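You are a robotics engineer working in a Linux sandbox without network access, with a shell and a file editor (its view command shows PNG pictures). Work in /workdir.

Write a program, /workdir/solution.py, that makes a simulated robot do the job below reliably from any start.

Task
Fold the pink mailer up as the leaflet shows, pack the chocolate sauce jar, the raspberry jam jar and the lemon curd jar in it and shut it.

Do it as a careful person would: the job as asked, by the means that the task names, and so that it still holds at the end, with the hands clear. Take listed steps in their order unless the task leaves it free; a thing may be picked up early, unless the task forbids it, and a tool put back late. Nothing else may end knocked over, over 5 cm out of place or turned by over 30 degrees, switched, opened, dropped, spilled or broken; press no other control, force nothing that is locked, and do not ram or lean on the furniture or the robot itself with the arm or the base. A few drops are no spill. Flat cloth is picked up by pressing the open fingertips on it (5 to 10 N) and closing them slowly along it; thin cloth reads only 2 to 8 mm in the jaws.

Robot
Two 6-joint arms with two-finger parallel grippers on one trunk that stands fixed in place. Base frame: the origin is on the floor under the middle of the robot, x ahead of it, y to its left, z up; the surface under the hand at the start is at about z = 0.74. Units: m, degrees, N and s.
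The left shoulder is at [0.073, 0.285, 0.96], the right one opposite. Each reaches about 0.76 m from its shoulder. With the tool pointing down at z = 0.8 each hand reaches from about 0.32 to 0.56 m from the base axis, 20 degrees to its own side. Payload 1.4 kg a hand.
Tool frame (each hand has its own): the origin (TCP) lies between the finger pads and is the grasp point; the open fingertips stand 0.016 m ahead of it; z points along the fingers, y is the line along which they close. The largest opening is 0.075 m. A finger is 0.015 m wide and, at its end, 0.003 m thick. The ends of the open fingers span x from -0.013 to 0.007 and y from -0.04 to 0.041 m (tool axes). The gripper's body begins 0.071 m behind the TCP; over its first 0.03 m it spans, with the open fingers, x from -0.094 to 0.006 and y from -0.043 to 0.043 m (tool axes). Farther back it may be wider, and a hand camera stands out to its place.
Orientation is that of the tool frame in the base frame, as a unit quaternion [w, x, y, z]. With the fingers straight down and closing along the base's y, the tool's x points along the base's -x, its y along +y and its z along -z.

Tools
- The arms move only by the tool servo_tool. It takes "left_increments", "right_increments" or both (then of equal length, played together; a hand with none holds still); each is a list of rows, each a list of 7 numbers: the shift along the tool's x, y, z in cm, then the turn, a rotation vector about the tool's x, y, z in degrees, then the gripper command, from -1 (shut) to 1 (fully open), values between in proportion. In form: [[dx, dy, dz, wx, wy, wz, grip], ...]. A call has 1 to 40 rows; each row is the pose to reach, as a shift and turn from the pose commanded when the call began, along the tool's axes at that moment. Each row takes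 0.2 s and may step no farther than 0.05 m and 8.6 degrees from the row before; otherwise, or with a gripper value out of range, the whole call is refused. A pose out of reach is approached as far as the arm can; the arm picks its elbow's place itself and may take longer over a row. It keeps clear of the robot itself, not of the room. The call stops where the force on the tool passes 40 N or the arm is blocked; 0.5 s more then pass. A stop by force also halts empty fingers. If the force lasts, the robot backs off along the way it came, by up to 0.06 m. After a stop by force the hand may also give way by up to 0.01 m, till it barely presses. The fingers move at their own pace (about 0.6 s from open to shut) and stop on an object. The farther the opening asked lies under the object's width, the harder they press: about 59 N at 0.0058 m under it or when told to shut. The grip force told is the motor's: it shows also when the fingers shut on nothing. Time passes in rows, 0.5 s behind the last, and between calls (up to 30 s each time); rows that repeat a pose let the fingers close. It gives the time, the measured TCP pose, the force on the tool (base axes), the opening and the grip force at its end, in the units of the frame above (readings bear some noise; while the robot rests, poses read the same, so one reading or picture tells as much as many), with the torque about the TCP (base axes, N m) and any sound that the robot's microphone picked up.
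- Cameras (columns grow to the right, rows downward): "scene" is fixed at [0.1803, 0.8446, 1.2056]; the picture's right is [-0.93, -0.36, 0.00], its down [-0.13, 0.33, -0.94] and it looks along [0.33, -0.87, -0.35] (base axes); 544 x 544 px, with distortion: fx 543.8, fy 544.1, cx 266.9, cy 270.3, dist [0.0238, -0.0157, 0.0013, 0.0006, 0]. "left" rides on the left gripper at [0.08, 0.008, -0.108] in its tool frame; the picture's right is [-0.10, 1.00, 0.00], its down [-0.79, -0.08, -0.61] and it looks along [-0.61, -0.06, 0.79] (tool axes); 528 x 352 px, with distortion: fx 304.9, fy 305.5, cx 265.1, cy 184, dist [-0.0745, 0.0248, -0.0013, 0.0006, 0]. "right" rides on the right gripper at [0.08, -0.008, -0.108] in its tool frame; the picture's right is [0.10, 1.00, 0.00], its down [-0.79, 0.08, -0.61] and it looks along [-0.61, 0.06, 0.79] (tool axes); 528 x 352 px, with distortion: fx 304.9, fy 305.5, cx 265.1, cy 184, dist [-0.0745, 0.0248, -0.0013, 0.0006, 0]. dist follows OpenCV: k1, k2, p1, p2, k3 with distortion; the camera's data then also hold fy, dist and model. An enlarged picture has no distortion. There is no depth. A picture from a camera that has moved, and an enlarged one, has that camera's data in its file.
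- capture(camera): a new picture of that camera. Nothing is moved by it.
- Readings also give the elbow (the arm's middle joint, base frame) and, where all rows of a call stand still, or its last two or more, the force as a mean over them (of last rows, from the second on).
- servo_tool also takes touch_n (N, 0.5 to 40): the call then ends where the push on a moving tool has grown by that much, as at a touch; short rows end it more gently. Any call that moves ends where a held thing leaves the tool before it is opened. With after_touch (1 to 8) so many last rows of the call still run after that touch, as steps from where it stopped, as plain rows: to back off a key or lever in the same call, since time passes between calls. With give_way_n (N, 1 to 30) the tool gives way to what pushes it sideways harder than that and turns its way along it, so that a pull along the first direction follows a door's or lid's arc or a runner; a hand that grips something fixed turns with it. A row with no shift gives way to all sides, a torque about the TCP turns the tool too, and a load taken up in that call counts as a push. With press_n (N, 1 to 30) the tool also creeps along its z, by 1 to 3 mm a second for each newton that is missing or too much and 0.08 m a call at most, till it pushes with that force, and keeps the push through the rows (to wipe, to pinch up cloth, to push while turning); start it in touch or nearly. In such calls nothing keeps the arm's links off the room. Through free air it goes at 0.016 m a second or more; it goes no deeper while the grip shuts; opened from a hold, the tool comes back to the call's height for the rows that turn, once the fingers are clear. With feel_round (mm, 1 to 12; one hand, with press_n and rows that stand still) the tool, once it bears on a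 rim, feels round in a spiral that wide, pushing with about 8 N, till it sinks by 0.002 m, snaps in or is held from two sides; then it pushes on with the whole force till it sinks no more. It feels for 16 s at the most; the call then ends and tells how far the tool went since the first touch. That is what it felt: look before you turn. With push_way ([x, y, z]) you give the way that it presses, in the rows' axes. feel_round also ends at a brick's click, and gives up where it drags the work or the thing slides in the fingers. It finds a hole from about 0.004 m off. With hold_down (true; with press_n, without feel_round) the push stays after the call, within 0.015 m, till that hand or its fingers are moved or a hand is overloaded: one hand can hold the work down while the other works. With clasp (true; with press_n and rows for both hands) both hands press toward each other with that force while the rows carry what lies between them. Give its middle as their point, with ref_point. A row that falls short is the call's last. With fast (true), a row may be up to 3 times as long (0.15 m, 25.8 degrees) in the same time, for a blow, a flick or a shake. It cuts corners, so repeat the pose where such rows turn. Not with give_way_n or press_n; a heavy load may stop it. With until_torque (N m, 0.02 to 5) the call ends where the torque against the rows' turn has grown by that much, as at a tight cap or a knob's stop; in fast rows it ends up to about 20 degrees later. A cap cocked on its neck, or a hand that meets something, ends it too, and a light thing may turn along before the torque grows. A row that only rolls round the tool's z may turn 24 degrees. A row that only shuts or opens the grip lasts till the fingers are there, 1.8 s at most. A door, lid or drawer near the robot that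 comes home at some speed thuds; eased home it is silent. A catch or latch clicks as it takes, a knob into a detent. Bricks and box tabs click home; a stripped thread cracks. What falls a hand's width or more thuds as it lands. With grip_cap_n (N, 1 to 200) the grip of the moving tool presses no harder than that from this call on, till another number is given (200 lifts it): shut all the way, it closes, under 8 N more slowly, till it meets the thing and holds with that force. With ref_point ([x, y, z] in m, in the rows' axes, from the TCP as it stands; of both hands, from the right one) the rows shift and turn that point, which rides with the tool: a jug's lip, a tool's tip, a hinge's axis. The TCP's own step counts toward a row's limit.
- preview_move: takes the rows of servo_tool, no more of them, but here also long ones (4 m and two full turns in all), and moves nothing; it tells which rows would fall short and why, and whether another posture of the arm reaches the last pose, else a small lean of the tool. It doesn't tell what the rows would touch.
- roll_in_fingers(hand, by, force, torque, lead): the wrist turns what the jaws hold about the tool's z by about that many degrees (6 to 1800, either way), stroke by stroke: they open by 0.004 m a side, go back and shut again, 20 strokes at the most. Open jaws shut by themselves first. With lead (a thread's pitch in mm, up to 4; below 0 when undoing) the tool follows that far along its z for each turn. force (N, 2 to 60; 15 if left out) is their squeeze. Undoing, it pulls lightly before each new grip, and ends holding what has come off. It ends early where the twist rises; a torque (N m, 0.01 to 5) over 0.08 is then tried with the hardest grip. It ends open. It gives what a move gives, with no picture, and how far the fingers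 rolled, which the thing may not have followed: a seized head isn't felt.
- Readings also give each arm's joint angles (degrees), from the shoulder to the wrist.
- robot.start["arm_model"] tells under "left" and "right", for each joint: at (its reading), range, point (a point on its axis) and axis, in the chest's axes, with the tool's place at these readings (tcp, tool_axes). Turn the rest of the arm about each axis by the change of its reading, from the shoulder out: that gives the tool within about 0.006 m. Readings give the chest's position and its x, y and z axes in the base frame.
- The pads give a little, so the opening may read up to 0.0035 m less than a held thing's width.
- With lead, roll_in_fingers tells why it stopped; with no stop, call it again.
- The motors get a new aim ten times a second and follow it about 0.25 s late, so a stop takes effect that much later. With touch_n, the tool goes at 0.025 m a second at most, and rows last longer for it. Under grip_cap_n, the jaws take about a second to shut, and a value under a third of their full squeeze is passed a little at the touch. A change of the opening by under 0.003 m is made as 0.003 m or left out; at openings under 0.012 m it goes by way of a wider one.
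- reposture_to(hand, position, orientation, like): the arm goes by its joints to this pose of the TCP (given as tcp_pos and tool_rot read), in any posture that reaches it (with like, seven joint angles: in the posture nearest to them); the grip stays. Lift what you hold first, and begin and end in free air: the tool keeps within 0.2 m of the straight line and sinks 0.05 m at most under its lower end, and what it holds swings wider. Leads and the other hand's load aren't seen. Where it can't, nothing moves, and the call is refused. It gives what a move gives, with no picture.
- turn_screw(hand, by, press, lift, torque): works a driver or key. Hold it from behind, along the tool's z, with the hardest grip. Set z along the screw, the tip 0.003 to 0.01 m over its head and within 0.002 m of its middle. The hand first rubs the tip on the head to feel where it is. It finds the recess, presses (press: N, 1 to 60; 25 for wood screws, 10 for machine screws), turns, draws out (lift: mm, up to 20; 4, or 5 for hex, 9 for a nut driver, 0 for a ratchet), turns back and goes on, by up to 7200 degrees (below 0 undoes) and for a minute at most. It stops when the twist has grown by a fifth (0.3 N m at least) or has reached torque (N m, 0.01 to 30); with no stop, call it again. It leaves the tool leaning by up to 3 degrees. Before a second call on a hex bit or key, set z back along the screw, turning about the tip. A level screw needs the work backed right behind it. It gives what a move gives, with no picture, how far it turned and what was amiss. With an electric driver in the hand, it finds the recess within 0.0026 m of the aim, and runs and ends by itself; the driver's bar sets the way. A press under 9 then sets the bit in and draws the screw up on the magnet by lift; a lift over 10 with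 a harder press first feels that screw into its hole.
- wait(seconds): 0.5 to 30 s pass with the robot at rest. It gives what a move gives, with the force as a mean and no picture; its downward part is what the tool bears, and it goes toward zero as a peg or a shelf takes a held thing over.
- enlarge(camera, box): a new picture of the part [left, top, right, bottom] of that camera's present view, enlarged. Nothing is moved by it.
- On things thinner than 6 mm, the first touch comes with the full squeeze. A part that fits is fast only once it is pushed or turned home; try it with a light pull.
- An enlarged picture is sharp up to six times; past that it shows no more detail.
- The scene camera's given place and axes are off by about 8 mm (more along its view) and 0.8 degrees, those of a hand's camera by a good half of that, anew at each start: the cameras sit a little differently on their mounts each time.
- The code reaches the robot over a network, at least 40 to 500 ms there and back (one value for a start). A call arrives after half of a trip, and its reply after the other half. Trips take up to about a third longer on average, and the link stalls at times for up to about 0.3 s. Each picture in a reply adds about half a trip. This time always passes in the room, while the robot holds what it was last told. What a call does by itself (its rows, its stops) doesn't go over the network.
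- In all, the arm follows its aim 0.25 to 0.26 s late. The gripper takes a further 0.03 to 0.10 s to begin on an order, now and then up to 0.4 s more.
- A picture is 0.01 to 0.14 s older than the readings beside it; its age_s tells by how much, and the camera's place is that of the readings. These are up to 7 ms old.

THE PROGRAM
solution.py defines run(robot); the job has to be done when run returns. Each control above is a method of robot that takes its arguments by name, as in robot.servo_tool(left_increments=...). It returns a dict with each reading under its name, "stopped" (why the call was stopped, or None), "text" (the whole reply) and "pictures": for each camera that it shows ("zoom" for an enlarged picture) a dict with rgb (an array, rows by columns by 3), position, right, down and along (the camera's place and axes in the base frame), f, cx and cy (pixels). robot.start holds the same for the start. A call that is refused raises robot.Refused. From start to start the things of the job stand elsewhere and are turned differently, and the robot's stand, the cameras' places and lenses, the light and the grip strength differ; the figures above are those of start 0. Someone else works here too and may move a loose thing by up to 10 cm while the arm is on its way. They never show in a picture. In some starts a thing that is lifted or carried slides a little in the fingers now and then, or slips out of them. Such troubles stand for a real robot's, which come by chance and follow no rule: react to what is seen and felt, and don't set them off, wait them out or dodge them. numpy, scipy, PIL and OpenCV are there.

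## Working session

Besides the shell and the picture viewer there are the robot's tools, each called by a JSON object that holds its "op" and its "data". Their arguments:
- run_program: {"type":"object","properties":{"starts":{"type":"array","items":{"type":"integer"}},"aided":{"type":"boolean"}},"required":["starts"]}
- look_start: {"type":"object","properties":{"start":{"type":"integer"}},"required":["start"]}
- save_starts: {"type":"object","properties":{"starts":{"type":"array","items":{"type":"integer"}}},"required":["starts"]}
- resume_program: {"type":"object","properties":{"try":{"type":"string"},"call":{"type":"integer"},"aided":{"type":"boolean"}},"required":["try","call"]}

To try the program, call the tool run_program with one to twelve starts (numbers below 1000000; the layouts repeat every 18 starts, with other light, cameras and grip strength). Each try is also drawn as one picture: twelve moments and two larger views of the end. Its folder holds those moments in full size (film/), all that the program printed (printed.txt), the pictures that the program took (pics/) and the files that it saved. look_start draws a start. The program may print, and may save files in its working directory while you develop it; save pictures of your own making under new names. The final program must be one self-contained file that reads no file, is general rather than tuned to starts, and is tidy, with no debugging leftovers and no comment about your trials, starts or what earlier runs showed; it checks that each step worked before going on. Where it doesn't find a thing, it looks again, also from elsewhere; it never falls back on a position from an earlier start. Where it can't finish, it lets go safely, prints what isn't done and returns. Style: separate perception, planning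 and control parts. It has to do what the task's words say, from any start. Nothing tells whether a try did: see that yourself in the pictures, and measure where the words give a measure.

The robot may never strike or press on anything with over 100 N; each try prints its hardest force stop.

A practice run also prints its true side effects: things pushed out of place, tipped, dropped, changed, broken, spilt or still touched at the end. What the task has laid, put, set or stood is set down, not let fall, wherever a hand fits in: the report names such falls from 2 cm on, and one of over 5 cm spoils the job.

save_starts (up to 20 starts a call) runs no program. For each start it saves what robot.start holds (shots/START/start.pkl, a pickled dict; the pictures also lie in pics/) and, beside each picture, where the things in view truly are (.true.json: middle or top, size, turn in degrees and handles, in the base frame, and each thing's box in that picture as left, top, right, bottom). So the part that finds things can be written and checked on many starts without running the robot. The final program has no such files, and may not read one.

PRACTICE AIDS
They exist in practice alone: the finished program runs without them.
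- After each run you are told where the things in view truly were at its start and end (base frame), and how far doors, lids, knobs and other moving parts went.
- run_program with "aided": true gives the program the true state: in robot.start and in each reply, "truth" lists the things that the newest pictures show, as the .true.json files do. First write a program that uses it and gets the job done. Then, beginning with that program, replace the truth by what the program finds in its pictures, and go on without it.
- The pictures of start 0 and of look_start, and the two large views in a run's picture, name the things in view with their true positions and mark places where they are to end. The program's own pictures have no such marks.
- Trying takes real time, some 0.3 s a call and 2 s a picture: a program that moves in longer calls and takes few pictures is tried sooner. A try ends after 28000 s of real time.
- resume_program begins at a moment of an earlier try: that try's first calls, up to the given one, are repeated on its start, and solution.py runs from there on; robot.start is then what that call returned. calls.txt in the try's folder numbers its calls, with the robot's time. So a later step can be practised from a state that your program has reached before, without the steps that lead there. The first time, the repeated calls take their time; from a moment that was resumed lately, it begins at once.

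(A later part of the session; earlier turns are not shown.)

```bash
cd /workdir && cat dev/s3_plan.py
```

```text
from s2_see import *

# ----------------------------------------------------------------------------------------------
# Planning: where the work is done, and ways through free air
# ----------------------------------------------------------------------------------------------
SLANTED = Mailer((355, -30, -120))      # the right hand gets at the flat front wall here,
CREASING = Mailer((320, -20, -110))     # under the far end of the lid here,
HOME = Mailer((350, 45, -90))           # and both hands at everything else here
MIDDLE = Mailer((345, 0, -90))
STAND = (155, 855)                      # the robot keeps its hands out of the space behind this x and below this z
REST = ((-250, -20, 200), 60, 15)
OVERVIEWS = [((-130, -20, 260), 90, -12, -12), ((-170, 20, 260), 45, 5, 5), ((-130, 60, 250), 80, 0, -5)]
CALIBRATION_VIEWS = [((-100, 50, 110), 110, -20, -30), ((10, -30, 170), 120, 20, -15), ((-60, -40, 180), 90, 15, 10),
                     ((-220, 30, 240), 0, 25, 5), ((-100, 50, 150), -10, 20, -10), ((-90, 20, 110), -20, 0, 15)]
LOOKOUTS = [((-125, -65, 150), 85, 22, -33), ((-175, 15, 170), 15, 42, 10)]
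INSIDE_VIEW = ((-115, -25, 190), 10, 12, 8)
JAR_LOOKOUTS = [[((-290, -30, 215), 90, -8, 0), ((-290, -20, 250), 90, 20, 0)],
                [((-270, 0, 250), 125, 12, 0), ((-250, 0, 250), 55, 12, 0)], [((-240, -40, 250), 160, -5, 0), OVERVIEWS[0]]]


class Skyline:
    """Height map of what stands on the table, grown by a margin."""
    CELL, ORIGIN, SHAPE, MARGIN = 5., np.array([0, -700]), (180, 280), 20

    def __init__(self, points, floor=0):
        heights = np.full(self.SHAPE, TABLE + floor, np.float32)
        heights[:int(STAND[0] / self.CELL)] = max(STAND[1] + self.MARGIN, TABLE + floor)
        np.maximum.at(heights, self.cells(points), points[:, 2] + self.MARGIN)
        self.heights = cv2.dilate(heights, cv2.getStructuringElement(cv2.MORPH_ELLIPSE, (9, 9)))

    def cells(self, points):
        return tuple(np.clip(np.round((points[:, :2] - self.ORIGIN) / self.CELL).astype(int), 0, np.array(self.SHAPE) - 1).T)

    def lack(self, side, pose, opening, laden=False):
        """How far the hand has to rise from the pose to be above everything."""
        points = hand_points(side, pose, opening)
        if laden:
            points = np.r_[points, pose[:3, 3] + block((-16, 0, 16), (-16, 0, 16), [-GRIP_HEIGHT])]
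        return (self.heights[self.cells(points)] - points[:, 2]).max()

    def route(self, side, angles, pose, opening, laden=False):
        """Poses from the joint angles to above the pose, in one arc over what lies between."""
        way = [arm_chain(side, q)[0] for q in np.linspace(angles, joints_for(side, pose)[0], 9)]
        heights = np.array([p[2, 3] for p in way])
        needed = np.pad(heights + [self.lack(side, p, opening, laden) for p in way], 1, 'edge')
        needed = np.maximum(heights, np.max([needed[:-2], needed[1:-1], needed[2:]], axis=0))
        arc = np.minimum(np.maximum.accumulate(needed), np.maximum.accumulate(needed[::-1])[::-1])
        return [shifted(p, UP * rise) for p, rise in zip(way, arc - heights)]


def ease(side, pose, opening=0):
    """Like comfort, but also counting how far the hand keeps from the robot's stand and from the table's right end."""
    points = hand_points(side, pose, opening)
    stand = (points[:, ::2] - STAND).max(1).min()
    end = points[:, 1].min() - min(-400, pose[1, 3] - 50)
    return min(comfort(side, pose), stand / 2, end / 2)


def lookout(mailer):
    """The place, near the mailer's, about which the hands can be posed to look at it."""
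    return Mailer(np.clip(mailer.place, (350, -20, -90), (380, 50, -90)))


def stations(begin, end, step):
    return np.linspace(begin, end, int(np.ceil(np.max(np.abs(np.subtract(end, begin)) / step))) + 1)


def lookup(table, key):
    return [np.interp(key, list(table), column) for column in zip(*table.values())]


def backed(pose, by):
    return nudge(pose, (0, 0, -by, 0, 0, 0))


# ----------------------------------------------------------------------------------------------
# Planning: strokes on the card
# ----------------------------------------------------------------------------------------------
HEEL = np.array([4, 0, 16.])            # the corner of the fingertips that touches first when the hand is pitched

# Ways to hold the card down: (point, head, pitch, roll), opening, force.
ON_BACK_WALL = ((-65, 100, CARD), 45, 35, -20), 0, 14
ON_FLAP = ((-219, 0, CARD), 0, 28, 0), 70, 18
DRAG_SPOTS = [(-200, 0), (-200, 35), (-145, 35), (-130, 90)]

# Pushes that fold one crease: force (below 0 on the inner face), and angle -> (x, y on the panel, head, pitch, roll).
PUSHES = {
    'front': (3.5, {55: (-35, -101, 10, 15, 12), 95: (-35, -101, 10, 15, 5), 125: (-35, -106, 10, 15, 0),
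                    165: (-35, -106, 10, 15, 10)}),
    'front ear': (1.3, {-22: (-141, -73, 0, 25, 15), 10: (-141, -72, 0, 32, 20), 45: (-141, -75, 0, 42, 8),
                        90: (-141, -78, 0, 42, 0), 135: (-141, -75, 0, 28, -8), 170: (-141, -71, 0, 15, -16)}),
    'back ear': (1.3, {-22: (-141, 73, 125, -27, -28), 10: (-141, 72, 125, -22, -36), 45: (-141, 75, 130, -16, -40),
                       90: (-141, 78, 145, -9, -38), 135: (-141, 76, 152, -8, -42), 170: (-141, 72, 155, -8, -43)}),
    'lid': (-2.3, {-60: (-70, 205, 60, 25, 5), -40: (-70, 205, 60, 30, 10), -20: (-70, 205, 60, 38, 15),
                   0: (-70, 205, 60, 45, 20)}),
    'wing': (2.8, {-22: (-131, 172, 90, 0, -40), 10: (-131, 172, 90, 10, -40), 45: (-131, 172, 90, 20, -35),
                   90: (-131, 172, 90, 30, -30), 135: (-131, 172, 90, 40, -20), 170: (-131, 172, 90, 45, -10)})}

# The back wall's angle -> (flex of the lid, x, y on the card, head, pitch, roll).
BACK_STROKE = {10: (7, -70, 246, 90, 10, -42), 40: (7, -64, 246, 90, 15, -42), 70: (7, -62, 246, 90, 15, -42),
               100: (7, -62, 246, 85, 3, -42), 108: (7, -62, 238, 45, 18, -32), 111: (5, -62, 190, 15, 15, -20), 113: (3, -62, 140, 10, 15, -18),
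               115: (0, -62, 104, 10, 15, -16), 150: (0, -62, 106, 10, 15, -5), 165: (-22, -62, 106, 10, 15, -5)}

# The sum of a side flap's three angles -> (these angles, x on the card, opening, pitch, roll).
SIDE_CREASES = ('outer wall', 'wall top', 'inner wall')
SIDE_STROKE = {14: (12, 1, 1, 216, 0, 15, -45), 54: (45, 5, 4, 216, 0, 20, -45), 84: (75, 5, 4, 216, 0, 25, -40),
               117: (91, 16, 12, 216, 20, 30, -25), 152: (91, 50, 12, 216, 55, 32, -12), 187: (91, 84, 13, 216, 72, 32, 0),
               202: (90, 85, 27, 216, 66, 32, 0), 215: (90, 87, 38, 221, 56, 32, 0), 240: (90, 88, 62, 230, 41, 32, 0),
               250: (90, 88, 72, 229, 30, 32, 0)}


def sprung(angle):
    """Where a crease comes to rest after it has been folded that far."""
    return .63 * (angle - 18 * np.sign(angle))


def drag_poses(side, mailer, place):
    """Poses, from here to the place, of a hand that presses on the card where it best can all the way."""
    stops = [mailer.at(p) for p in np.linspace(mailer.place, place, 6)]
    spots = DRAG_SPOTS if mailer.angles['back'] < 8 else DRAG_SPOTS[:2]
    ways = [[m.hand(side, (*spot, CARD), head, 25, 0, HEEL) for m in stops] for spot in spots for head in (20, 50)]
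    return max(ways, key=lambda way: min(12, *(min(ease(side, pose), (pose[0, 3] - 210) / 2) for pose in way)))


def flip_goal(side, mailer, roll, opening, jaw, down=0, push=0, share=1., rise=0):
    """One fingertip stands by the front wall's crease; the other, rolled up about it, is at the wall's edge."""
    at = finger_tip(1, opening) + (4, 0, 0)
    pose = mailer.hand(side, (25, -50.5, CARD + rise), 0, 18, -roll, at)
    return Goal(pose, jaw, mailer.vector(side, (0, push, -down)), at * (1, -side * share, 1))


def front_pinch(side, mailer, x, angle, radius=32, pitch=18, down=0, jaw=0):
    """A pinch on the front wall, `radius` from its crease, when the wall stands at the angle."""
    point = mailer.but({'front': angle}).point('front', (x, -56.5 - radius, 0))
    pose = mailer.hand(side, point, 0, pitch, 90 - angle - mailer.angles['base'], HEEL)
    return Goal(pose, jaw, -down * UP, HEEL + (0, 0, radius))


def push_goal(side, mailer, name, angle, load=0):
    force, stroke = PUSHES[name]
    x, y, *bearing = lookup(stroke, angle)
    return mailer.but({named(side, name): angle}).against(side, name, (x, y), *bearing, abs(force) * load, face=np.sign(force))


def back_goal(side, mailer, angle, load=0):
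    flex, x, y, *bearing = lookup(BACK_STROKE, angle)
    name = 'tuck' if y > 229 else 'lid' if y > 120 else 'back'
    folded = mailer.but({'base': 0, 'back': angle, 'lid': min(flex, flex * load), 'tuck': 0})
    return folded.against(side, name, (x, y), *bearing, load * 180 / (y - 56.5))


def side_goal(side, mailer, fold, load=0):
    """The inner finger on the side flap, whose three creases together are folded that far."""
    *angles, x, jaw, pitch, roll = lookup(SIDE_STROKE, fold)
    folded = mailer.but({part(side, name): angle for name, angle in zip(SIDE_CREASES, angles)})
    return folded.against(side, 'inner wall', (-x, 0), 90, pitch, roll, load, jaw, finger_tip(-1, jaw) + (3, 0, 0))


def hook_path(side, mailer, goal, height):
    """From beside the card to a goal under one of its panels, with the fingertip no lower than the height."""
    pose = shifted(goal.pose, UP * max(0, TABLE + height - apply(goal.pose, goal.at)[2]))
    return [Goal(shifted(pose, mailer.vector(side, shift)), goal.jaw) for shift in ((-35, 10, 55), (-38, 0, 4), (0, 0, 0))]


def ear_press(side, mailer, back, down=0, rise=0):
    """The slanted sides of the open fingers on the upper edges of both ears, which sets their walls upright."""
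    _, y, z = mailer.but({'back': back, part(LEFT, 'back ear'): 90}).point(part(LEFT, 'back ear'), (-141, 106.7, 0))
    jaw = min(y + 13, OPENING)
    at = np.array([-19, -jaw / 2 - 2.5, 0])
    pose = mailer.hand(side, (-100, y, z + rise), 180, -34, 0, at)
    return Goal(pose, jaw, -down * UP, at * (1, -side * ramp(back, 90, 80), 1))


def wall_prop(side, mailer, angle, load=0):
    """The outer finger of the open hand on the outer wall, the inner one above a flap that is already curled."""
    jaw, roll = lookup({50: (72, -45), 90: (56, -25)}, angle)
    folded = mailer.but({part(side, 'outer wall'): angle})
    return folded.against(side, 'outer wall', (-153, 0), 90, 32, roll, load, jaw, finger_tip(1, jaw) + (3, 0, 0))


def wall_clamp(side, mailer, jaw, height):
    """The fingers astride the doubled side wall."""
    return Goal(mailer.hand(side, (-100 + max(0, jaw - 10) / 2, 0, height), 90, 32, 0, (3, 0, 16)), jaw)


def on_wall_top(y):
    return ((-96, y, 67), 0, 3, 15), 0, 16


def tuck_pinch(side, mailer, lid, tuck, jaw=0, down=0):
    folded = mailer.but({'lid': lid, 'tuck': tuck})
    pose = folded.hand(side, folded.point('tuck', (-50, 246, 0)), 0, 35, lid + tuck, HEEL)
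    return Goal(pose, jaw, mailer.vector(side, (0, *(-down * polar(90 + lid)))), (4, 0, 32))


def straddle(side, mailer, lid, tuck, push=0, down=0, wide=0):
    """One fingertip on the tuck and the other on the lid or, `wide` open, above it."""
    folded = mailer.but({'lid': lid, 'tuck': tuck})
    front, rear = folded.point('tuck', (-15, 271, -CARD / 2)), folded.point('lid', (-15, 196, -CARD / 2))
    roll = np.degrees(np.arctan2(*(rear - front)[:0:-1]))
    jaw = wide or min(norm(rear - front), OPENING)
    at = finger_tip(-1, jaw) + (3, 0, 0)
    pose = mailer.hand(side, front, 0, 25, max(roll, np.interp(lid, (-25, 45), (14, 4))), at)
    return Goal(pose, jaw, mailer.vector(side, (0, push, -down)), at * (1, -side, 1))


def lid_press(side, mailer, lid, roll, jaw, down):
    """The rear fingertip on the lid."""
    at = finger_tip(1, jaw) + (3, 0, 0)
    pose = mailer.hand(side, mailer.but({'lid': lid}).point('lid', (-15, 196, -CARD / 2)), 0, 25, roll, at)
    return Goal(pose, jaw, -down * UP, at * (1, -side, 1))


def backstop(side, mailer, y, z):
    """The open hand behind the box, its near finger at y."""
    return mailer.hand(side, (-25, y + 22 + OPENING / 2, z), 0, 22, 0, HEEL)


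# ----------------------------------------------------------------------------------------------
# Planning: jars
# ----------------------------------------------------------------------------------------------
GRIP_HEIGHT = 24.
SLOTS = [(-53, 7), (0, -7), (53, 7)]
PARKING = np.array([(x, y) for x in range(260, 501, 10) for y in (*range(-340, -200, 10), *range(200, 411, 10))], float)


def jar_cloud(place):
    return np.array(block((-20, 0, 20), (-20, 0, 20), (0, JAR_HEIGHT))) + (*place, TABLE)


def free_slot(slot, taken):
    """The place in the box nearest to the slot that leaves room beside the jars in it."""
    spots = np.array(block(range(-66, 67), range(-10, 11), [0]))[:, :2]
    room = np.min([np.full(len(spots), 52), *(norm(spots - other) for other in taken)], axis=0)
    return spots[np.argmax(3 * room - norm(spots - slot))]


def jar_side(place):
    return LEFT if place[1] > 0 else RIGHT


def jar_grasp(side, place, others, pitches=range(25, 56, 5)):
    """The best pose in which to hold a jar that stands at the place."""
    def merit(head, pitch):
        pose = frame(hand_rotation(head, pitch), (*place, TABLE + GRIP_HEIGHT))
        fingers = apply(pose, block((-20, 0), (-44, 44), [0]))[:, :2]
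        room = min([norm(fingers - other).min() - JAR_RADIUS for other in others], default=99)
        reach = min(ease(side, shifted(pose, rise * UP), OPENING) for rise in (0, 60))
        return min(reach, 8) + min(room, 15) / 2 - abs(head) / 45 - pitch / 10, pose
    return max((merit(head, pitch) for head in range(-90, 91, 15) for pitch in pitches), key=lambda m: m[0])[1]


def pitch_of(pose):
    return np.degrees(np.arccos(-pose[2, 2]))


def needed_room(mailer):
    """Points of the table that the card or a low hand passes over, from now on."""
    legs = [(mailer, SLANTED, {}), (SLANTED, CREASING, {}), (CREASING, HOME, {'back': 80})]
    points = [Mailer(p, angles).cloud()[::2] for a, b, angles in legs for p in stations(a.place, b.place, (25, 25, 5))]
    hands = [(RIGHT, goal) for goal in hook_path(RIGHT, CREASING, back_goal(RIGHT, CREASING, 8), 6)]
    for side in BOTH:
        hands += [(side, goal) for goal in hook_path(side, HOME, side_goal(side, HOME, 14), 8)]
        hands += [(side, push_goal(side, HOME.but({'back': 60}), 'back ear', angle)) for angle in (-25, 10, 45)]
    points = np.concatenate(points + [hand_points(side, goal.pose, 0) for side, goal in hands])
    return cKDTree(points[points[:, 2] < TABLE + JAR_HEIGHT + 10, :2])


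def parking_spot(place, others, room):
    """Where a jar that is in the way should wait; None if it can stay."""
    if room.query(place)[0] > JAR_RADIUS + 22:
        return None
    spots = PARKING[np.sign(PARKING[:, 1]) == np.sign(place[1])]
    free = np.min([room.query(spots)[0], *(norm(spots - other) - 35 for other in others)], axis=0)
    return spots[np.argmax(np.minimum(free, JAR_RADIUS + 40) - norm(spots - place) / 30)]
```

```bash
cd /workdir && cat dev/s4_ctl.py dev/harness.py
```

```text
from s3_plan import *

# ----------------------------------------------------------------------------------------------
# Control
# ----------------------------------------------------------------------------------------------
TRIM_LIMIT = np.array([3, 3, 3, 8, 8, 8.])


def rep(*a, **k): pass                                                                  # DEV
class Trouble(Exception):
    """A step did not go as it should."""


def as_goals(path):
    return [goal if isinstance(goal, Goal) else Goal(goal) for goal in (path if isinstance(path, list) else [path])]


class Arm:
    """One soft arm: turns true poses and forces into commands, and readings into true poses."""

    def __init__(self, side, start):
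        self.side, self.name = side, part(side).strip()
        self.offset, self.trim, self.laden = np.zeros(6), np.zeros(6), False
        self.read(start)
        self.command, self.jaw, self.goal = self.reading, OPENING, Goal(self.reading)
        self.mount = self.nominal_mount = inverse(self.reading) @ camera_pose(start['pictures'][self.name])

    def read(self, reply):
        w, x, y, z = reply[self.name + '_tool_rot']
        self.reading = frame(Rotation.from_quat([x, y, z, w]).as_matrix(), np.array(reply[self.name + '_tcp_pos']) * 1000)
        self.opening = reply[self.name + '_gripper_width'] * 1000
        self.load = np.array(reply[self.name + '_contact_force'])

    @property
    def angles(self):
        read, asked = joints_for(self.side, self.reading)[0], joints_for(self.side, self.command)[0]
        return read + self.offset + FLEX * (gravity_torques(self.side, read) - STIFFNESS * (asked - read))

    @property
    def pose(self):
        return arm_chain(self.side, self.angles)[0]

    def miss(self, at=TIP):
        """From the tool's point to where the goal wants it."""
        return apply(self.goal.pose, at) - apply(self.pose, at)

    def aim(self, goal):
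        angles = joints_for(self.side, goal.pose)[0]
        torque = joint_torques(*arm_chain(self.side, angles)[1:], apply(goal.pose, goal.at), goal.force)
        sag = FLEX * (gravity_torques(self.side, angles) - torque)
        return arm_chain(self.side, np.clip(angles - self.offset - sag + torque / STIFFNESS + self.trim, JOINT_LOW, JOINT_HIGH))[0]

    def learn(self, gain=1.):
        """Integral action: lean further toward the goal by what is still missing."""
        missing = joints_for(self.side, self.goal.pose)[0] - self.angles
        self.trim = np.clip(self.trim + gain * missing, -TRIM_LIMIT, TRIM_LIMIT)


class Rig:
    """Both arms and their cameras."""

    def __init__(self, robot):
        self.robot, self.clicks = robot, 0
        self.arms = {side: Arm(side, robot.start) for side in (LEFT, RIGHT)}

    def move(self, paths, step=30, swing=7, hold=0, **options):
        """Take each hand through its goals, together, in rows of `step` mm and `swing` degrees."""
        paths = {side: as_goals(path) for side, path in paths.items()}
        aims = []
        for k in range(max(map(len, paths.values()))):
            aims.append({})
            for side, path in paths.items():
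                arm = self.arms[side]
                arm.goal = path[min(k, len(path) - 1)]
                jaw = aims[k - 1][side][1] if k else arm.jaw
                aims[k][side] = (arm.aim(arm.goal), jaw if arm.goal.jaw is None else arm.goal.jaw)
        rows = aims + aims[-1:] * hold
        while rows:
            rows = self.spaced(rows, step, swing)
            rows = rows[self.play(rows[:40], options):]

    def spaced(self, aims, step, swing):
        rows = [{side: (self.arms[side].command, None) for side in aims[0]}]
        for aim in aims:
            last = rows[-1]
            spans = np.array([difference(last[side][0], aim[side][0]) for side in aim])
            count = int(np.ceil(max(norm(spans[:, :3]).max() / step, norm(spans[:, 3:]).max() / swing, .5) - .02))
            rows += [{side: (between(last[side][0], pose, (i + 1) / count), jaw) for side, (pose, jaw) in aim.items()} for i in range(count)]
        return rows[1:]

    def play(self, rows, options):
        """Run one call; tells how many of its rows are done."""
        increments = {self.arms[side].name + '_increments':
                      [[*map(float, difference(self.arms[side].command, row[side][0]) / (10, 10, 10, 1, 1, 1)),
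                        float(np.clip(2 * row[side][1] / OPENING - 1, -1, 1))] for row in rows] for side in rows[0]}
        try:
            reply = self.robot.servo_tool(**increments, **options)
        except self.robot.Refused as refusal:
            raise Trouble(f'a move was refused: {refusal}') from None
        stopped = reply['stopped'] or ''
        self.clicks += len(re.findall(r'\bclick\b', reply['text']))
        for side, arm in self.arms.items():
            arm.read(reply)
            if side in rows[0]:
                arm.command, arm.jaw = rows[-1][side]
            if stopped and (side in rows[0] or 'force' in stopped):
                arm.command = arm.reading
        short = [side for side in rows[0] if not stopped and self.arms[side].name + ' hand out of reach' in reply['text']]
        for side in short:
            self.anchor(side)
        if 'left the tool' in stopped and not any(self.arms[side].laden for side in rows[0]):
            return min(int(re.search(r'row (\d+)', stopped)[1]), max(len(rows) - 1, 1))
        if stopped or short and max(map(float, re.findall(r'short by ([\d.]+) m', reply['text'])), default=1) > .025:
            raise Trouble(stopped or 'a pose was out of reach')
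        return len(rows)

    def anchor(self, side):
        """Command an absolute pose, after the robot has cut a move short by an unknown amount."""
        arm = self.arms[side]
        for pose in (shifted(backed(arm.reading, by), UP * by) for by in (3, 12, 30)):
            x, y, z, w = map(float, Rotation.from_matrix(pose[:3, :3]).as_quat())
            try:
                arm.read(self.robot.reposture_to(hand=arm.name, position=(pose[:3, 3] / 1000).tolist(), orientation=[w, x, y, z]))
            except self.robot.Refused:
                continue
            arm.command = pose
            return
        arm.command = arm.reading

    def settle(self, sides, within=1.2, tries=3):
        """Work off what the joints' friction left of the way to the goals."""
        for _ in range(tries):
            late = [side for side in sides if norm(self.arms[side].miss()) > within]
            if not late:
                break
            for side in late:
                self.arms[side].learn(.9)
            self.move({side: self.arms[side].goal for side in late}, hold=1)

    def reach(self, paths, within=1.2, **options):
        for side in paths:
            self.arms[side].trim = np.zeros(6)
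        self.move(paths, hold=1, **options)
        self.settle(list(paths), within)

    def follow(self, side, goals, gain=.7, **options):
        """Go through goals one by one against a load, leaning into it as far as it takes."""
        for goal in as_goals(goals):
            self.arms[side].learn(gain)
            self.move({side: goal}, **options)

    def grip(self, side, jaw, squeeze=200):
        goal = self.arms[side].goal
        self.move({side: Goal(goal.pose, jaw, goal.force, goal.at)}, grip_cap_n=squeeze)

    def sweep(self, side, goals, back=(), gain=.7):
        """Push a panel through the goals, and let it come back gently."""
        for k, goal in enumerate(goals + goals[-1:] * 3):
            if k > len(goals) and norm(self.arms[side].miss()) < 6:
                break
            self.follow(side, goal, gain, step=12)
            rep(side, 'sweep', 2)
        self.arms[side].trim = np.zeros(6)
        if back:
            self.move({side: back}, step=12)
            rep(side, 'sprung')

    def press(self, poses, force, jaw=0):
        """Set fingertips down at the poses and lean on them."""
        self.reach({side: Goal(shifted(pose, 8 * UP), jaw, at=HEEL) for side, pose in poses.items()}, step=20)
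        self.move({side: [Goal(shifted(pose, -2 * UP), at=HEEL), Goal(pose, force=-force * UP, at=HEEL)] for side, pose in poses.items()},
                  step=5, hold=1)

    def lift_off(self, *sides, by=60):
        poses = {side: self.arms[side].pose for side in sides}
        for side in sides:
            self.arms[side].trim = np.zeros(6)
        self.move({side: [pose, shifted(pose, 8 * UP)] for side, pose in poses.items()}, step=6)
        self.move({side: shifted(pose, by * UP) for side, pose in poses.items()})

    def withdraw(self, side, by=60):
        arm = self.arms[side]
        arm.trim, pose = np.zeros(6), arm.pose
        self.move({side: [pose, backed(pose, 10)]}, step=5)
        self.move({side: backed(pose, by)}, step=20)

    def let_go(self, side, jaw=30):
        self.grip(side, jaw)
        self.withdraw(side, 70)

    def travel(self, paths, skyline):
        """Go over the skyline to each path's first goal, and on."""
        routes = {}
        for side, path in paths.items():
            arm, goals = self.arms[side], as_goals(path)
            arm.trim = np.zeros(6)
            way = skyline.route(side, arm.angles, goals[0].pose, max(arm.opening, goals[0].jaw or 0), arm.laden)
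            routes[side] = [Goal(way[0])] + [Goal(pose, goals[0].jaw) for pose in way[1:]] + goals
        self.move(routes, step=45, swing=8)

    def look(self, side, reply=None):
        """What a hand's camera sees now, or saw in the reply, without the other hand."""
        arm, other = self.arms[side], self.arms[-side]
        picture = (reply or self.robot.capture(camera=arm.name))['pictures'][arm.name]
        view = View(picture, arm.pose @ arm.mount, arm.mount, arm.opening)
        for solid in hand_solids(other.opening):
            view.hide(apply(inverse(view.camera) @ other.pose, solid))
        return view
"""Development only: counts calls, logs the truth, saves checkpoints."""
import pickle, os, re, time, traceback, sys
from s5_job import *
import s2_see, s4_ctl, s5_job
np.set_printoptions(precision=1, suppress=True, linewidth=170, legacy='1.25')
_log=None
CUR=[None]
def log(*a):
    global _log
    if _log is None: _log=open('log.txt','w',buffering=1)
    print(*a,file=_log)
def canon_name(n):
    n=n.replace('pink mailer ','').replace('lid wing','wing')
    return {'front wall':'front','back wall':'back','tuck flap':'tuck'}.get(n,n)
def abbr(n): return ''.join(w[:1] if w!='wing' else 'W' for w in n.split()) if ' ' in n else n
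def short(ang):
    tray=ang.get('left wall top',0)>70 and ang.get('right wall top',0)>70
    ears=min(ang.get('left outer wall',0),ang.get('right outer wall',0))>20
    return ' '.join('%s:%.0f'%(abbr(k),v) for k,v in ang.items() if abs(v)>1.5 and not (abs(v-90)<4.5 and (tray and k.split()[-1] in('wall','top','front','back') or ears and k.endswith('ear'))))
class Spy:
    def __init__(s,robot,n=0):
        s.r=robot; s.start=robot.start; s.Refused=robot.Refused; s.n=n; s.truth={}; s.ang={}; s.job=None; s.shots=[]; s.last=robot.start; s.see(robot.start)
        s.frame=np.eye(4); s.count=0; s.tag=''; s.scene={k:v for k,v in robot.start.get('pictures',{}).get('scene',{}).items() if k!='rgb'}
    def see(s,r):
        for t in r.get('truth',[]):
            s.truth[t['name']]=t
            if 'now' in t and t['name'].startswith('pink'): s.ang[canon_name(t['name'])]=t['now']
    def __getattr__(s,name):
        if name.startswith('__'): raise AttributeError(name)
        f=getattr(s.r,name)
        def call(**k):
            r=f(**k); s.n+=1; s.see(r)
            if 'time' in r: s.last=r
            if r.get('stopped'): log(f'#{s.n} STOP',r['stopped'][:200])
            for l in r['text'].split('\n'):
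                if not any(l.startswith(x) for x in('time','left_','right_','chest','left joints','right joints','stops so','stopped','new picture','picture')) and name!='capture' and name!='enlarge': log(f'#{s.n}  >',l.replace('out of reach, approached as far as the arm can','OOR')[:170])
            return r
        return call
    def true_mailer(s):
        m=s.truth['pink mailer']; P=s.frame@on_table(m['centre'][0]*1000,m['centre'][1]*1000,m['yaw'])
        a={k:v for k,v in s.ang.items() if k in NAMES}; t=m.get('tilt',0)
        if t>2 and a.get('back',0)<32: a['base']=t; P=P@frame(position=(0,-56.5*(1-np.cos(np.radians(t))),0))
        else: a['base']=0
        return Mailer((P[0,3],P[1,3],turn_of(P[:3,:3])[2]),a)
    def true_jars(s):
        return {n:apply(s.frame,np.array(s.truth[n]['centre'])*1000)[:2] for n in JARS if n in s.truth}
    def state(s):
        if 'pink mailer' not in s.truth: return ''
        t=s.truth['pink mailer'].get('tilt',0)
        return '(%.0f %.0f %.0f%s) '%(*s.true_mailer().place,' tilt%.0f'%t if t>1.5 else '')+short(s.ang)
def rep(side,tag='',every=1,at=TIP):
    job=CUR[0]; a=job.rig.arms[side]; s=job.rig.robot; m=job.mailer; at=np.multiply(at,(1,-side,1))
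    s.count+=1
    if s.count%every: return
    f=m.pose[:3,:3].T@a.load*(-side,1,1)
    log(f'#{s.n}',tag,a.name[0],np.round(m.local(side,apply(a.pose,at))).astype(int),'miss',np.round(m.pose[:3,:3].T@a.miss(at)*(-side,1,1)).astype(int),'w%.1f/%.0f'%(a.opening,s.last[a.name+'_grasp_force']),'F',np.round(f).astype(int),s.state())
def errs(m,t):
    d={k:m.angles[k]-t.angles[k] for k in NAMES}
    for s in BOTH: d[part(s,'inner wall')]+=d.pop(part(s,'wall top'))
    return np.round(m.place-t.place,1),' '.join('%s%+.0f'%(abbr(k),v) for k,v in d.items() if abs(v)>3.5)
def checkpoint(job,tag=''):
    s=job.rig.robot; job.rig.robot=None
    pickle.dump((job,s.truth,s.ang,s.frame,s.scene),open(f'ck_{s.n}.pkl','wb')); job.rig.robot=s
    for shot in s.shots: shot.setdefault('tag',tag); shot.setdefault('ck',s.n)
    if s.shots: pickle.dump(s.shots,open(f'shots_{s.n}.pkl','wb')); s.shots=[]
    m=job.mailer
    log(f'== CK {s.n} {tag} t={s.last.get("time")}',s.state())
    if m is not None and 'pink mailer' in s.truth: log('   error',*errs(m,s.true_mailer()))
    elif m is not None: log('   believed',m.place,short(m.angles))
    if any(w in tag for w in('room','calib','packing')): log('   jars',*(f'{n[:4]} {p}' for n,p in job.jars.items()),*(f'{n[:4]} in {p}' for n,p in job.packed.items()),'| true',*(f'{n[:4]} {p} t{s.truth[n].get("tilt",0)}' for n,p in s.true_jars().items()))
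def cheat(job,what):
    s=job.rig.robot
    if 'pink mailer' not in s.truth: return
    if what=='frame':
        s.frame=np.eye(4); t=s.true_mailer(); s.frame=job.mailer.pose@inverse(t.pose); log('frame offset',job.mailer.place-t.place)
    if not s.cheating: return
    if what=='mailer':
        t=s.true_mailer(); job.mailer=Mailer(t.place,{**job.mailer.angles,**t.angles})
    if what=='jars': job.jars.update(s.true_jars())
def begin(robot,run=None,call=0,cheating=False):
    spy=Spy(robot,call); spy.cheating=cheating
    if run is None: job=Job(spy)
    else:
        job,truth,ang,spy.frame,spy.scene=pickle.load(open(f'/workdir/runs/{run}/ck_{call}.pkl','rb')); job.rig.robot=spy
        spy.truth={**truth,**spy.truth}; spy.ang={**ang,**spy.ang}
    CUR[0]=job; job.__dict__.setdefault('packed',{}); job.__dict__.setdefault('touched',False)
    look=Rig.look
    def spied(rig,side,reply=None):
        v=look(rig,side,reply); a=rig.arms[side]
        spy.shots.append(dict(n=spy.n,side=side,pic={k:getattr(v,k) for k in('rgb','focal','centre','distortion')},camera=v.camera,mount=a.mount,opening=a.opening,joints=a.angles-a.offset,
            other=rig.arms[-side].pose,believed=None if job.mailer is None else (job.mailer.place,dict(job.mailer.angles)),doubts=set(job.doubts),truth=dict(spy.truth),ang=dict(spy.ang),frame=spy.frame))
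        return v
    Rig.look=spied
    for mod in (s2_see,s4_ctl,s5_job): mod.note=log; mod.rep=rep
    s5_job.checkpoint=checkpoint; s5_job.cheat=cheat
    return job
def zoom(job,centre=(0,0,50),half=190):
    """enlarged scene picture around a point of the mailer"""
    s=job.rig.robot; p=s.scene; d=apply(job.mailer.pose,centre)/1000-np.array(p['position']); z=d@p['along']
    u,v,h=p['cx']+p['f']*(d@p['right'])/z,p['cy']+p['f']*(d@p['down'])/z,p['f']*half/1000/z
    s.enlarge(camera='scene',box=[int(max(0,u-h)),int(max(0,v-h)),int(min(543,u+h)),int(min(543,v+h))])
def load_view(s):
    p=s['pic']; return View(dict(rgb=p['rgb'],f=p['focal'][0],fy=p['focal'][1],cx=p['centre'][0],cy=p['centre'][1],dist=p['distortion']),s['camera'],s['mount'],s['opening'])
def guarded(f):
    def run(robot):
        try: f(robot)
        except Exception as e: log('FAILED',traceback.format_exc()[-420:])
    return run
```

```bash
cd /workdir && sed -n 1,290p dev/s5_job.py
```

```text
from s4_ctl import *

# ----------------------------------------------------------------------------------------------
# The job
# ----------------------------------------------------------------------------------------------
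JARS = ('raspberry jam jar', 'chocolate sauce jar', 'lemon curd jar')
def cheat(*a): pass                                                                     # DEV
def checkpoint(*a): pass                                                                # DEV


class Unfinished(Exception):
    """A step failed however often it was tried."""


class Job:
    def __init__(self, robot):
        self.rig, self.mailer = Rig(robot), None
        self.jars, self.packed = {}, {}         # name -> place on the table; name -> place in the mailer's frame
        self.doubts, self.touched = set(), False

    # ---- Moving about ----

    def travel(self, paths, floor=0):
        things = [self.mailer.cloud() if self.mailer else np.zeros((0, 3)), *map(jar_cloud, self.jars.values())]
        self.rig.travel(paths, Skyline(np.concatenate(things), floor))

    def approach(self, paths, floor=0):
        """Travel to just short of the card; before the first touch after a survey, see that it still lies there."""
        self.travel(paths, floor)
        if not self.touched:
            self.touched = True
            self.rig.move({side: self.rig.arms[side].goal for side in paths})
            fit = Fit(self.without_jars([self.rig.look(side) for side in paths]), self.mailer).refined({}, (4, 4, 1.5))
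            note('   glance %.2f %.2f %.0f' % (fit.agreement, fit.cover, fit.score), fit.mailer.place - self.mailer.place)

    def rest(self, *sides):
        self.travel({side: MIDDLE.hand(side, *REST) for side in sides}, 150)

    def look_from(self, stand, spots, sides=BOTH, floor=100):
        views = []
        for spot in spots:
            self.travel({side: Goal(stand.hand(side, *spot), OPENING) for side in sides}, floor)
            self.rig.move({side: self.rig.arms[side].goal for side in sides})
            views += [self.rig.look(side) for side in sides]
        return views

    # ---- Looking ----

    def calibrate(self, views):
        """Find the blank, and from views of it the errors of both arms' joints and cameras; tells if they agree."""
        arms = self.rig.arms
        self.mailer = Mailer(search_mailer(views, {}, (380, 0, -90), (190, 260, 63)))
        self.rest(*BOTH)
        stand, shots, mount_fits = Mailer(np.clip(self.mailer.place, (320, -60, -90), (370, 60, -90))), [], {}
        for side, arm in arms.items():
            for spot in CALIBRATION_VIEWS:
                shots.append((side, *self.look_from(stand, [spot], [side], 90), arm.angles - arm.offset))
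            mount_fits[side] = fit_mount([view for s, view, _ in shots if s == side], arm.nominal_mount)
            self.rest(side)
        for _ in range(2):
            sightings = [(side, angles, *found) for side, view, angles in shots if (found := locate_camera(view, self.mailer))]
            if min(sum(s[0] == side for s in sightings) for side in BOTH) < 2:
                return False
            offsets, mounts, self.mailer, errors = solve_calibration(
                sightings, {side: arm.nominal_mount for side, arm in arms.items()}, mount_fits, self.mailer)
            note('calibration', errors, self.mailer.place)
            for side, view, angles in shots:
                view.camera = arm_chain(side, angles + offsets[side])[0] @ mounts[side]
        if len(errors) < 9 or errors.max() > 5:
            return False
        for side, arm in arms.items():
            arm.offset, arm.mount = offsets[side], mounts[side]
        cheat(self, 'frame')                                                            # DEV
        return True

    def find_blank(self):
        views = [self.rig.look(side, self.rig.robot.start) for side in BOTH]
        for spots in (OVERVIEWS[:1], OVERVIEWS[:2], OVERVIEWS):
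            if self.calibrate(views + self.look_from(MIDDLE, spots, floor=200)):
                return
            views = []
        raise Unfinished('finding the mailer')

    def without_jars(self, views):
        for place in [*self.jars.values(), *(apply(self.mailer.pose, (*spot, 0))[:2] for spot in self.packed.values())]:
            for view in views:
                view.hide(apply(inverse(view.camera), jar_cloud(place)))
        return views

    def survey(self):
        """Look where the mailer lies and how its creases stand."""
        for spots in (LOOKOUTS, OVERVIEWS[:2], LOOKOUTS):
            views = self.look_from(lookout(self.mailer), spots)
            fit = recognise(self.without_jars(views), self.mailer, self.doubts)
            note('   survey %.2f %.2f' % (fit.agreement, fit.cover))
            self.mailer = fit.mailer
            if fit.sound and spots is LOOKOUTS:
                self.doubts, self.touched = set(), False
                cheat(self, 'mailer')                                                   # DEV
                return
        raise Unfinished('finding the mailer')

    def find_jars(self):
        """Look for every jar that is not packed."""
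        views, missing = [], [name for name in JARS if name not in self.packed]
        for spots in JAR_LOOKOUTS:
            views += self.look_from(MIDDLE, spots)
            found = {name: place for name in missing if (place := find_jar(views, name)) is not None}
            self.jars.update(found)
            missing = [name for name in missing if name not in found]
            if not missing:
                return
        raise Unfinished('finding the ' + ' and the '.join(missing))

    def check_packing(self):
        """Look into the box, and for the jars that are not in it."""
        views = self.look_from(lookout(self.mailer), [INSIDE_VIEW])
        inside = {name: find_jar(views, name, self.mailer.place[:2], (150, 150), .3) for name in JARS}
        self.survey()
        for name, place in inside.items():
            self.packed.pop(name, None)
            spot = None if place is None else self.mailer.local(LEFT, (*place, TABLE))[:2]
            if spot is not None and (np.abs(spot) < (82, 42)).all():
                self.packed[name] = spot
                self.jars.pop(name, None)
        if len(self.packed) < len(JARS):
            self.find_jars()

    def expect(self, angles):
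        self.mailer = self.mailer.but(angles)
        self.doubts |= set(angles)

    # ---- Taking hold of the card ----

    def hold(self, side, how):
        spot, jaw, force = how
        pose = self.mailer.hand(side, *spot, HEEL)
        self.approach({side: Goal(shifted(pose, 70 * UP), jaw)}, 80)
        self.rig.press({side: pose}, force, jaw)
        rep(side, 'hold')

    def pinch(self, side, pose, jaw, what):
        rig = self.rig
        self.approach({side: Goal(backed(pose, 60), jaw)}, 80)
        rig.reach({side: pose}, step=20, within=2.5)
        rig.grip(side, 0, 60)
        rep(side, 'pinched ' + what)
        if not 1.2 < rig.arms[side].opening < 5:
            raise Trouble(f'the {what} is not in the fingers')

    def pinch_front(self, side, x=-65, pitch=25):
        angle = self.mailer.angles['front']
        self.pinch(side, front_pinch(side, self.mailer, x, (angle + max(angle, 88)) / 2, pitch=pitch).pose, 40, 'front wall')

    def hold_front(self, side, down=6):
        self.pinch_front(side)
        self.rig.move({side: front_pinch(side, self.mailer, -65, 90, 32, 25, down)}, swing=5, hold=1)
        self.expect({'front': 90})

    def hold_ears(self, side):
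        rig, m = self.rig, self.mailer
        back = min(m.angles['back'], 75)
        self.approach({side: ear_press(side, m, back, rise=60)})
        rig.reach({side: ear_press(side, m, back, rise=12)}, step=20, within=2)
        self.expect({'front': 90, 'back': 90})
        rig.move({side: [ear_press(side, m, back), ear_press(side, m, back, 5)]}, step=5, hold=1)
        rep(side, 'on ears', at=(-19, 0, 0))
        for angle in stations(back + 8, 92, 9):
            rig.follow(side, ear_press(side, m, angle, 6), .4, step=8, grip_cap_n=15, hold=1)
            rep(side, 'ears %d' % angle, at=(-19, 0, 0))
        rig.move({side: ear_press(side, m, 92, 12)}, step=8, hold=1)
        rep(side, 'ears held', at=(-19, 0, 0))

    def hold_tuck(self, side):
        m = self.mailer
        lid = m.angles['lid']
        tuck = max(m.angles['tuck'], 4 - lid)
        offset = m.vector(side, (0, .45 * (tuck - m.angles['tuck']), 0))
        self.pinch(side, shifted(tuck_pinch(side, m, lid, tuck).pose, offset), 60, 'tuck')
        self.expect({'lid': -20, 'tuck': max(tuck, 24)})
        self.rig.move({side: tuck_pinch(side, m, -20, max(tuck, 24), 0, 5)}, hold=1)

    # ---- Moving the mailer ----

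    def bring(self, station, within=(18, 25, 7)):
        move = self.drag if all(self.angle('outer wall', side) < 12 for side in BOTH) else self.carry
        self.ensure('moving the mailer', lambda: (np.abs(self.mailer.place - station.place) < within).all(),
                    lambda: move(station.place), tries=5)

    def drag(self, place, force=5):
        rig = self.rig
        ways = {side: drag_poses(side, self.mailer, place) for side in BOTH}
        self.approach({side: Goal(shifted(ways[side][0], 50 * UP), 0) for side in BOTH}, 80)
        rig.press({side: ways[side][0] for side in BOTH}, force)
        self.mailer = self.mailer.at(place)
        for k in (1, 2, 3, 4, 5, 5, 5):
            goals = {}
            for side, arm in rig.arms.items():
                way = (ways[side][k] - arm.pose)[:3, 3] * (1, 1, 0)
                arm.learn(.5)
                goals[side] = Goal(ways[side][k], force=force * (.4 * way / max(norm(way), 4) - UP))
            rig.move(goals, step=8)
            rep(LEFT, 'drag'); rep(RIGHT, 'drag')                                       # DEV
        rig.lift_off(*BOTH, by=80)

    def carry(self, place, side=RIGHT, x=-55):
        self.pinch_front(side, x, 18)
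        self.slide(place, side, x)
        self.rig.let_go(side)

    def slide(self, place, side, x):
        stops = [self.mailer.at(p) for p in np.linspace(self.mailer.place, place, 5)]
        self.mailer = stops[-1]
        self.rig.reach({side: [front_pinch(side, m, x, 88) for m in stops]}, step=12, swing=4, within=2)

    # ---- Front and back walls ----

    def flip_front(self, side=RIGHT):
        """Lift the flat front wall by its edge with one pad while the other fingertip stands in its crease."""
        self.bring(SLANTED, (9, 12, 4))
        rig, arm, m = self.rig, self.rig.arms[side], self.mailer
        self.expect({'front': sprung(112)})

        def stance(*how, **more):
            return flip_goal(side, m, *how, **more)
        wide, lifted = 74, m.angles['front'] > 20
        self.approach({side: stance(-2.5, wide, wide, rise=90)})
        rig.reach({side: stance(-2.5, wide, wide, rise=8)}, step=20)
        rig.move({side: stance(-2.5, wide, wide, rise=-2)}, step=5)
        for _ in range(6):
            press, jaw = 14 if lifted else 20, 43
            rig.move({side: stance(-2.5, wide, wide, press, 0, .35)}, step=12, swing=5, hold=1)
            rig.move({side: [stance(-2.5, 69, j, press, 4, .7) for j in np.linspace(wide - 4, jaw, 7)]}, grip_cap_n=10, hold=2)
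            if lifted:
                rig.grip(side, jaw := 0, 14)
            rep(side, 'closed', at=finger_tip(1, arm.opening))
            grasp = arm.opening + 2
            if grasp > jaw + 10:
                rig.move({side: [stance(roll, grasp, jaw, *lookup({15: (press, 4), 38: (12, -1), 65: (10, -2.5)}, roll))
                                 for roll in np.linspace(2, 52, 6)]}, swing=6, grip_cap_n=15)
                lifted |= arm.opening > jaw + 4
                rep(side, 'rolled', at=finger_tip(1, arm.opening))
            if arm.opening < (20 if jaw else 42):
                break
            rig.move({side: [stance(18, grasp, jaw, 12), stance(18, wide - 2, wide - 2, 12)]}, swing=5, hold=1)
        else:
            raise Trouble('the front wall would not lift')
        rig.move({side: front_pinch(side, m, 25, 90, 5, down=8)}, grip_cap_n=60, hold=2)
        rep(side, 'pinched')
        rig.move({side: [front_pinch(side, m, 25, angle, 5, down=down) for angle, down in ((112, 7), (90, 5), (62, 0))]}, swing=5)
        rig.let_go(side, 24)

    def fold_front(self, side=RIGHT):
        rig, m = self.rig, self.mailer
        self.pinch_front(side, 25, 18)
        self.expect({'front': sprung(145)} | {part(s, 'front ear'): -6 for s in BOTH})
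        rig.move({side: [front_pinch(side, m, 25, angle, down=6) for angle in stations(m.angles['front'], 120, 15)]}, swing=6)
        for angle in (135, 150):
            rig.move({side: front_pinch(side, m, 25, angle, down=7)}, swing=5, hold=1)
            rep(side, 'overbent')
        rig.move({side: [front_pinch(side, m, 25, angle, down=down) for angle, down in ((130, 5), (105, 3), (88, 1))]}, swing=6)
        rig.let_go(side)

    def break_back(self, side=RIGHT, x=-55):
        """Break the back crease by lifting the base while the back wall is held down."""
        rig = self.rig
        self.pinch_front(side, x, 18)
        self.slide(CREASING.place, side, x)
        m = self.mailer
        self.hold(-side, ON_BACK_WALL)
        self.expect({'back': 15})

        def lifted(angle, force=0):
            goal = front_pinch(side, m.but({'base': angle}), x, 86)
            return Goal(goal.pose, 0, m.vector(side, (0, *(force * polar(90 - angle)))), goal.at)
        rig.sweep(side, [lifted(a, 2) for a in np.linspace(12, 46, 4)], [lifted(a) for a in (36, 28, 20)])
        rig.withdraw(-side, 30)
        rig.move({side: [lifted(12), lifted(0, -1)]}, step=12)
        rig.let_go(side)

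    def fold_back(self, side=RIGHT, top=154):
        """Hook the far end of the lid, swing it over and press the back wall down after it."""
        if self.angle('back') < 10:
            self.break_back(side)
        self.hold(-side, ON_FLAP)
        rig, m = self.rig, self.mailer.but({'base': 0})
        rest = m.angles['back']
        path = hook_path(side, m, back_goal(side, m, rest - 6), 6)
        self.travel({side: path[0]})
        rig.reach({side: path[1:]}, step=20, within=3)
```

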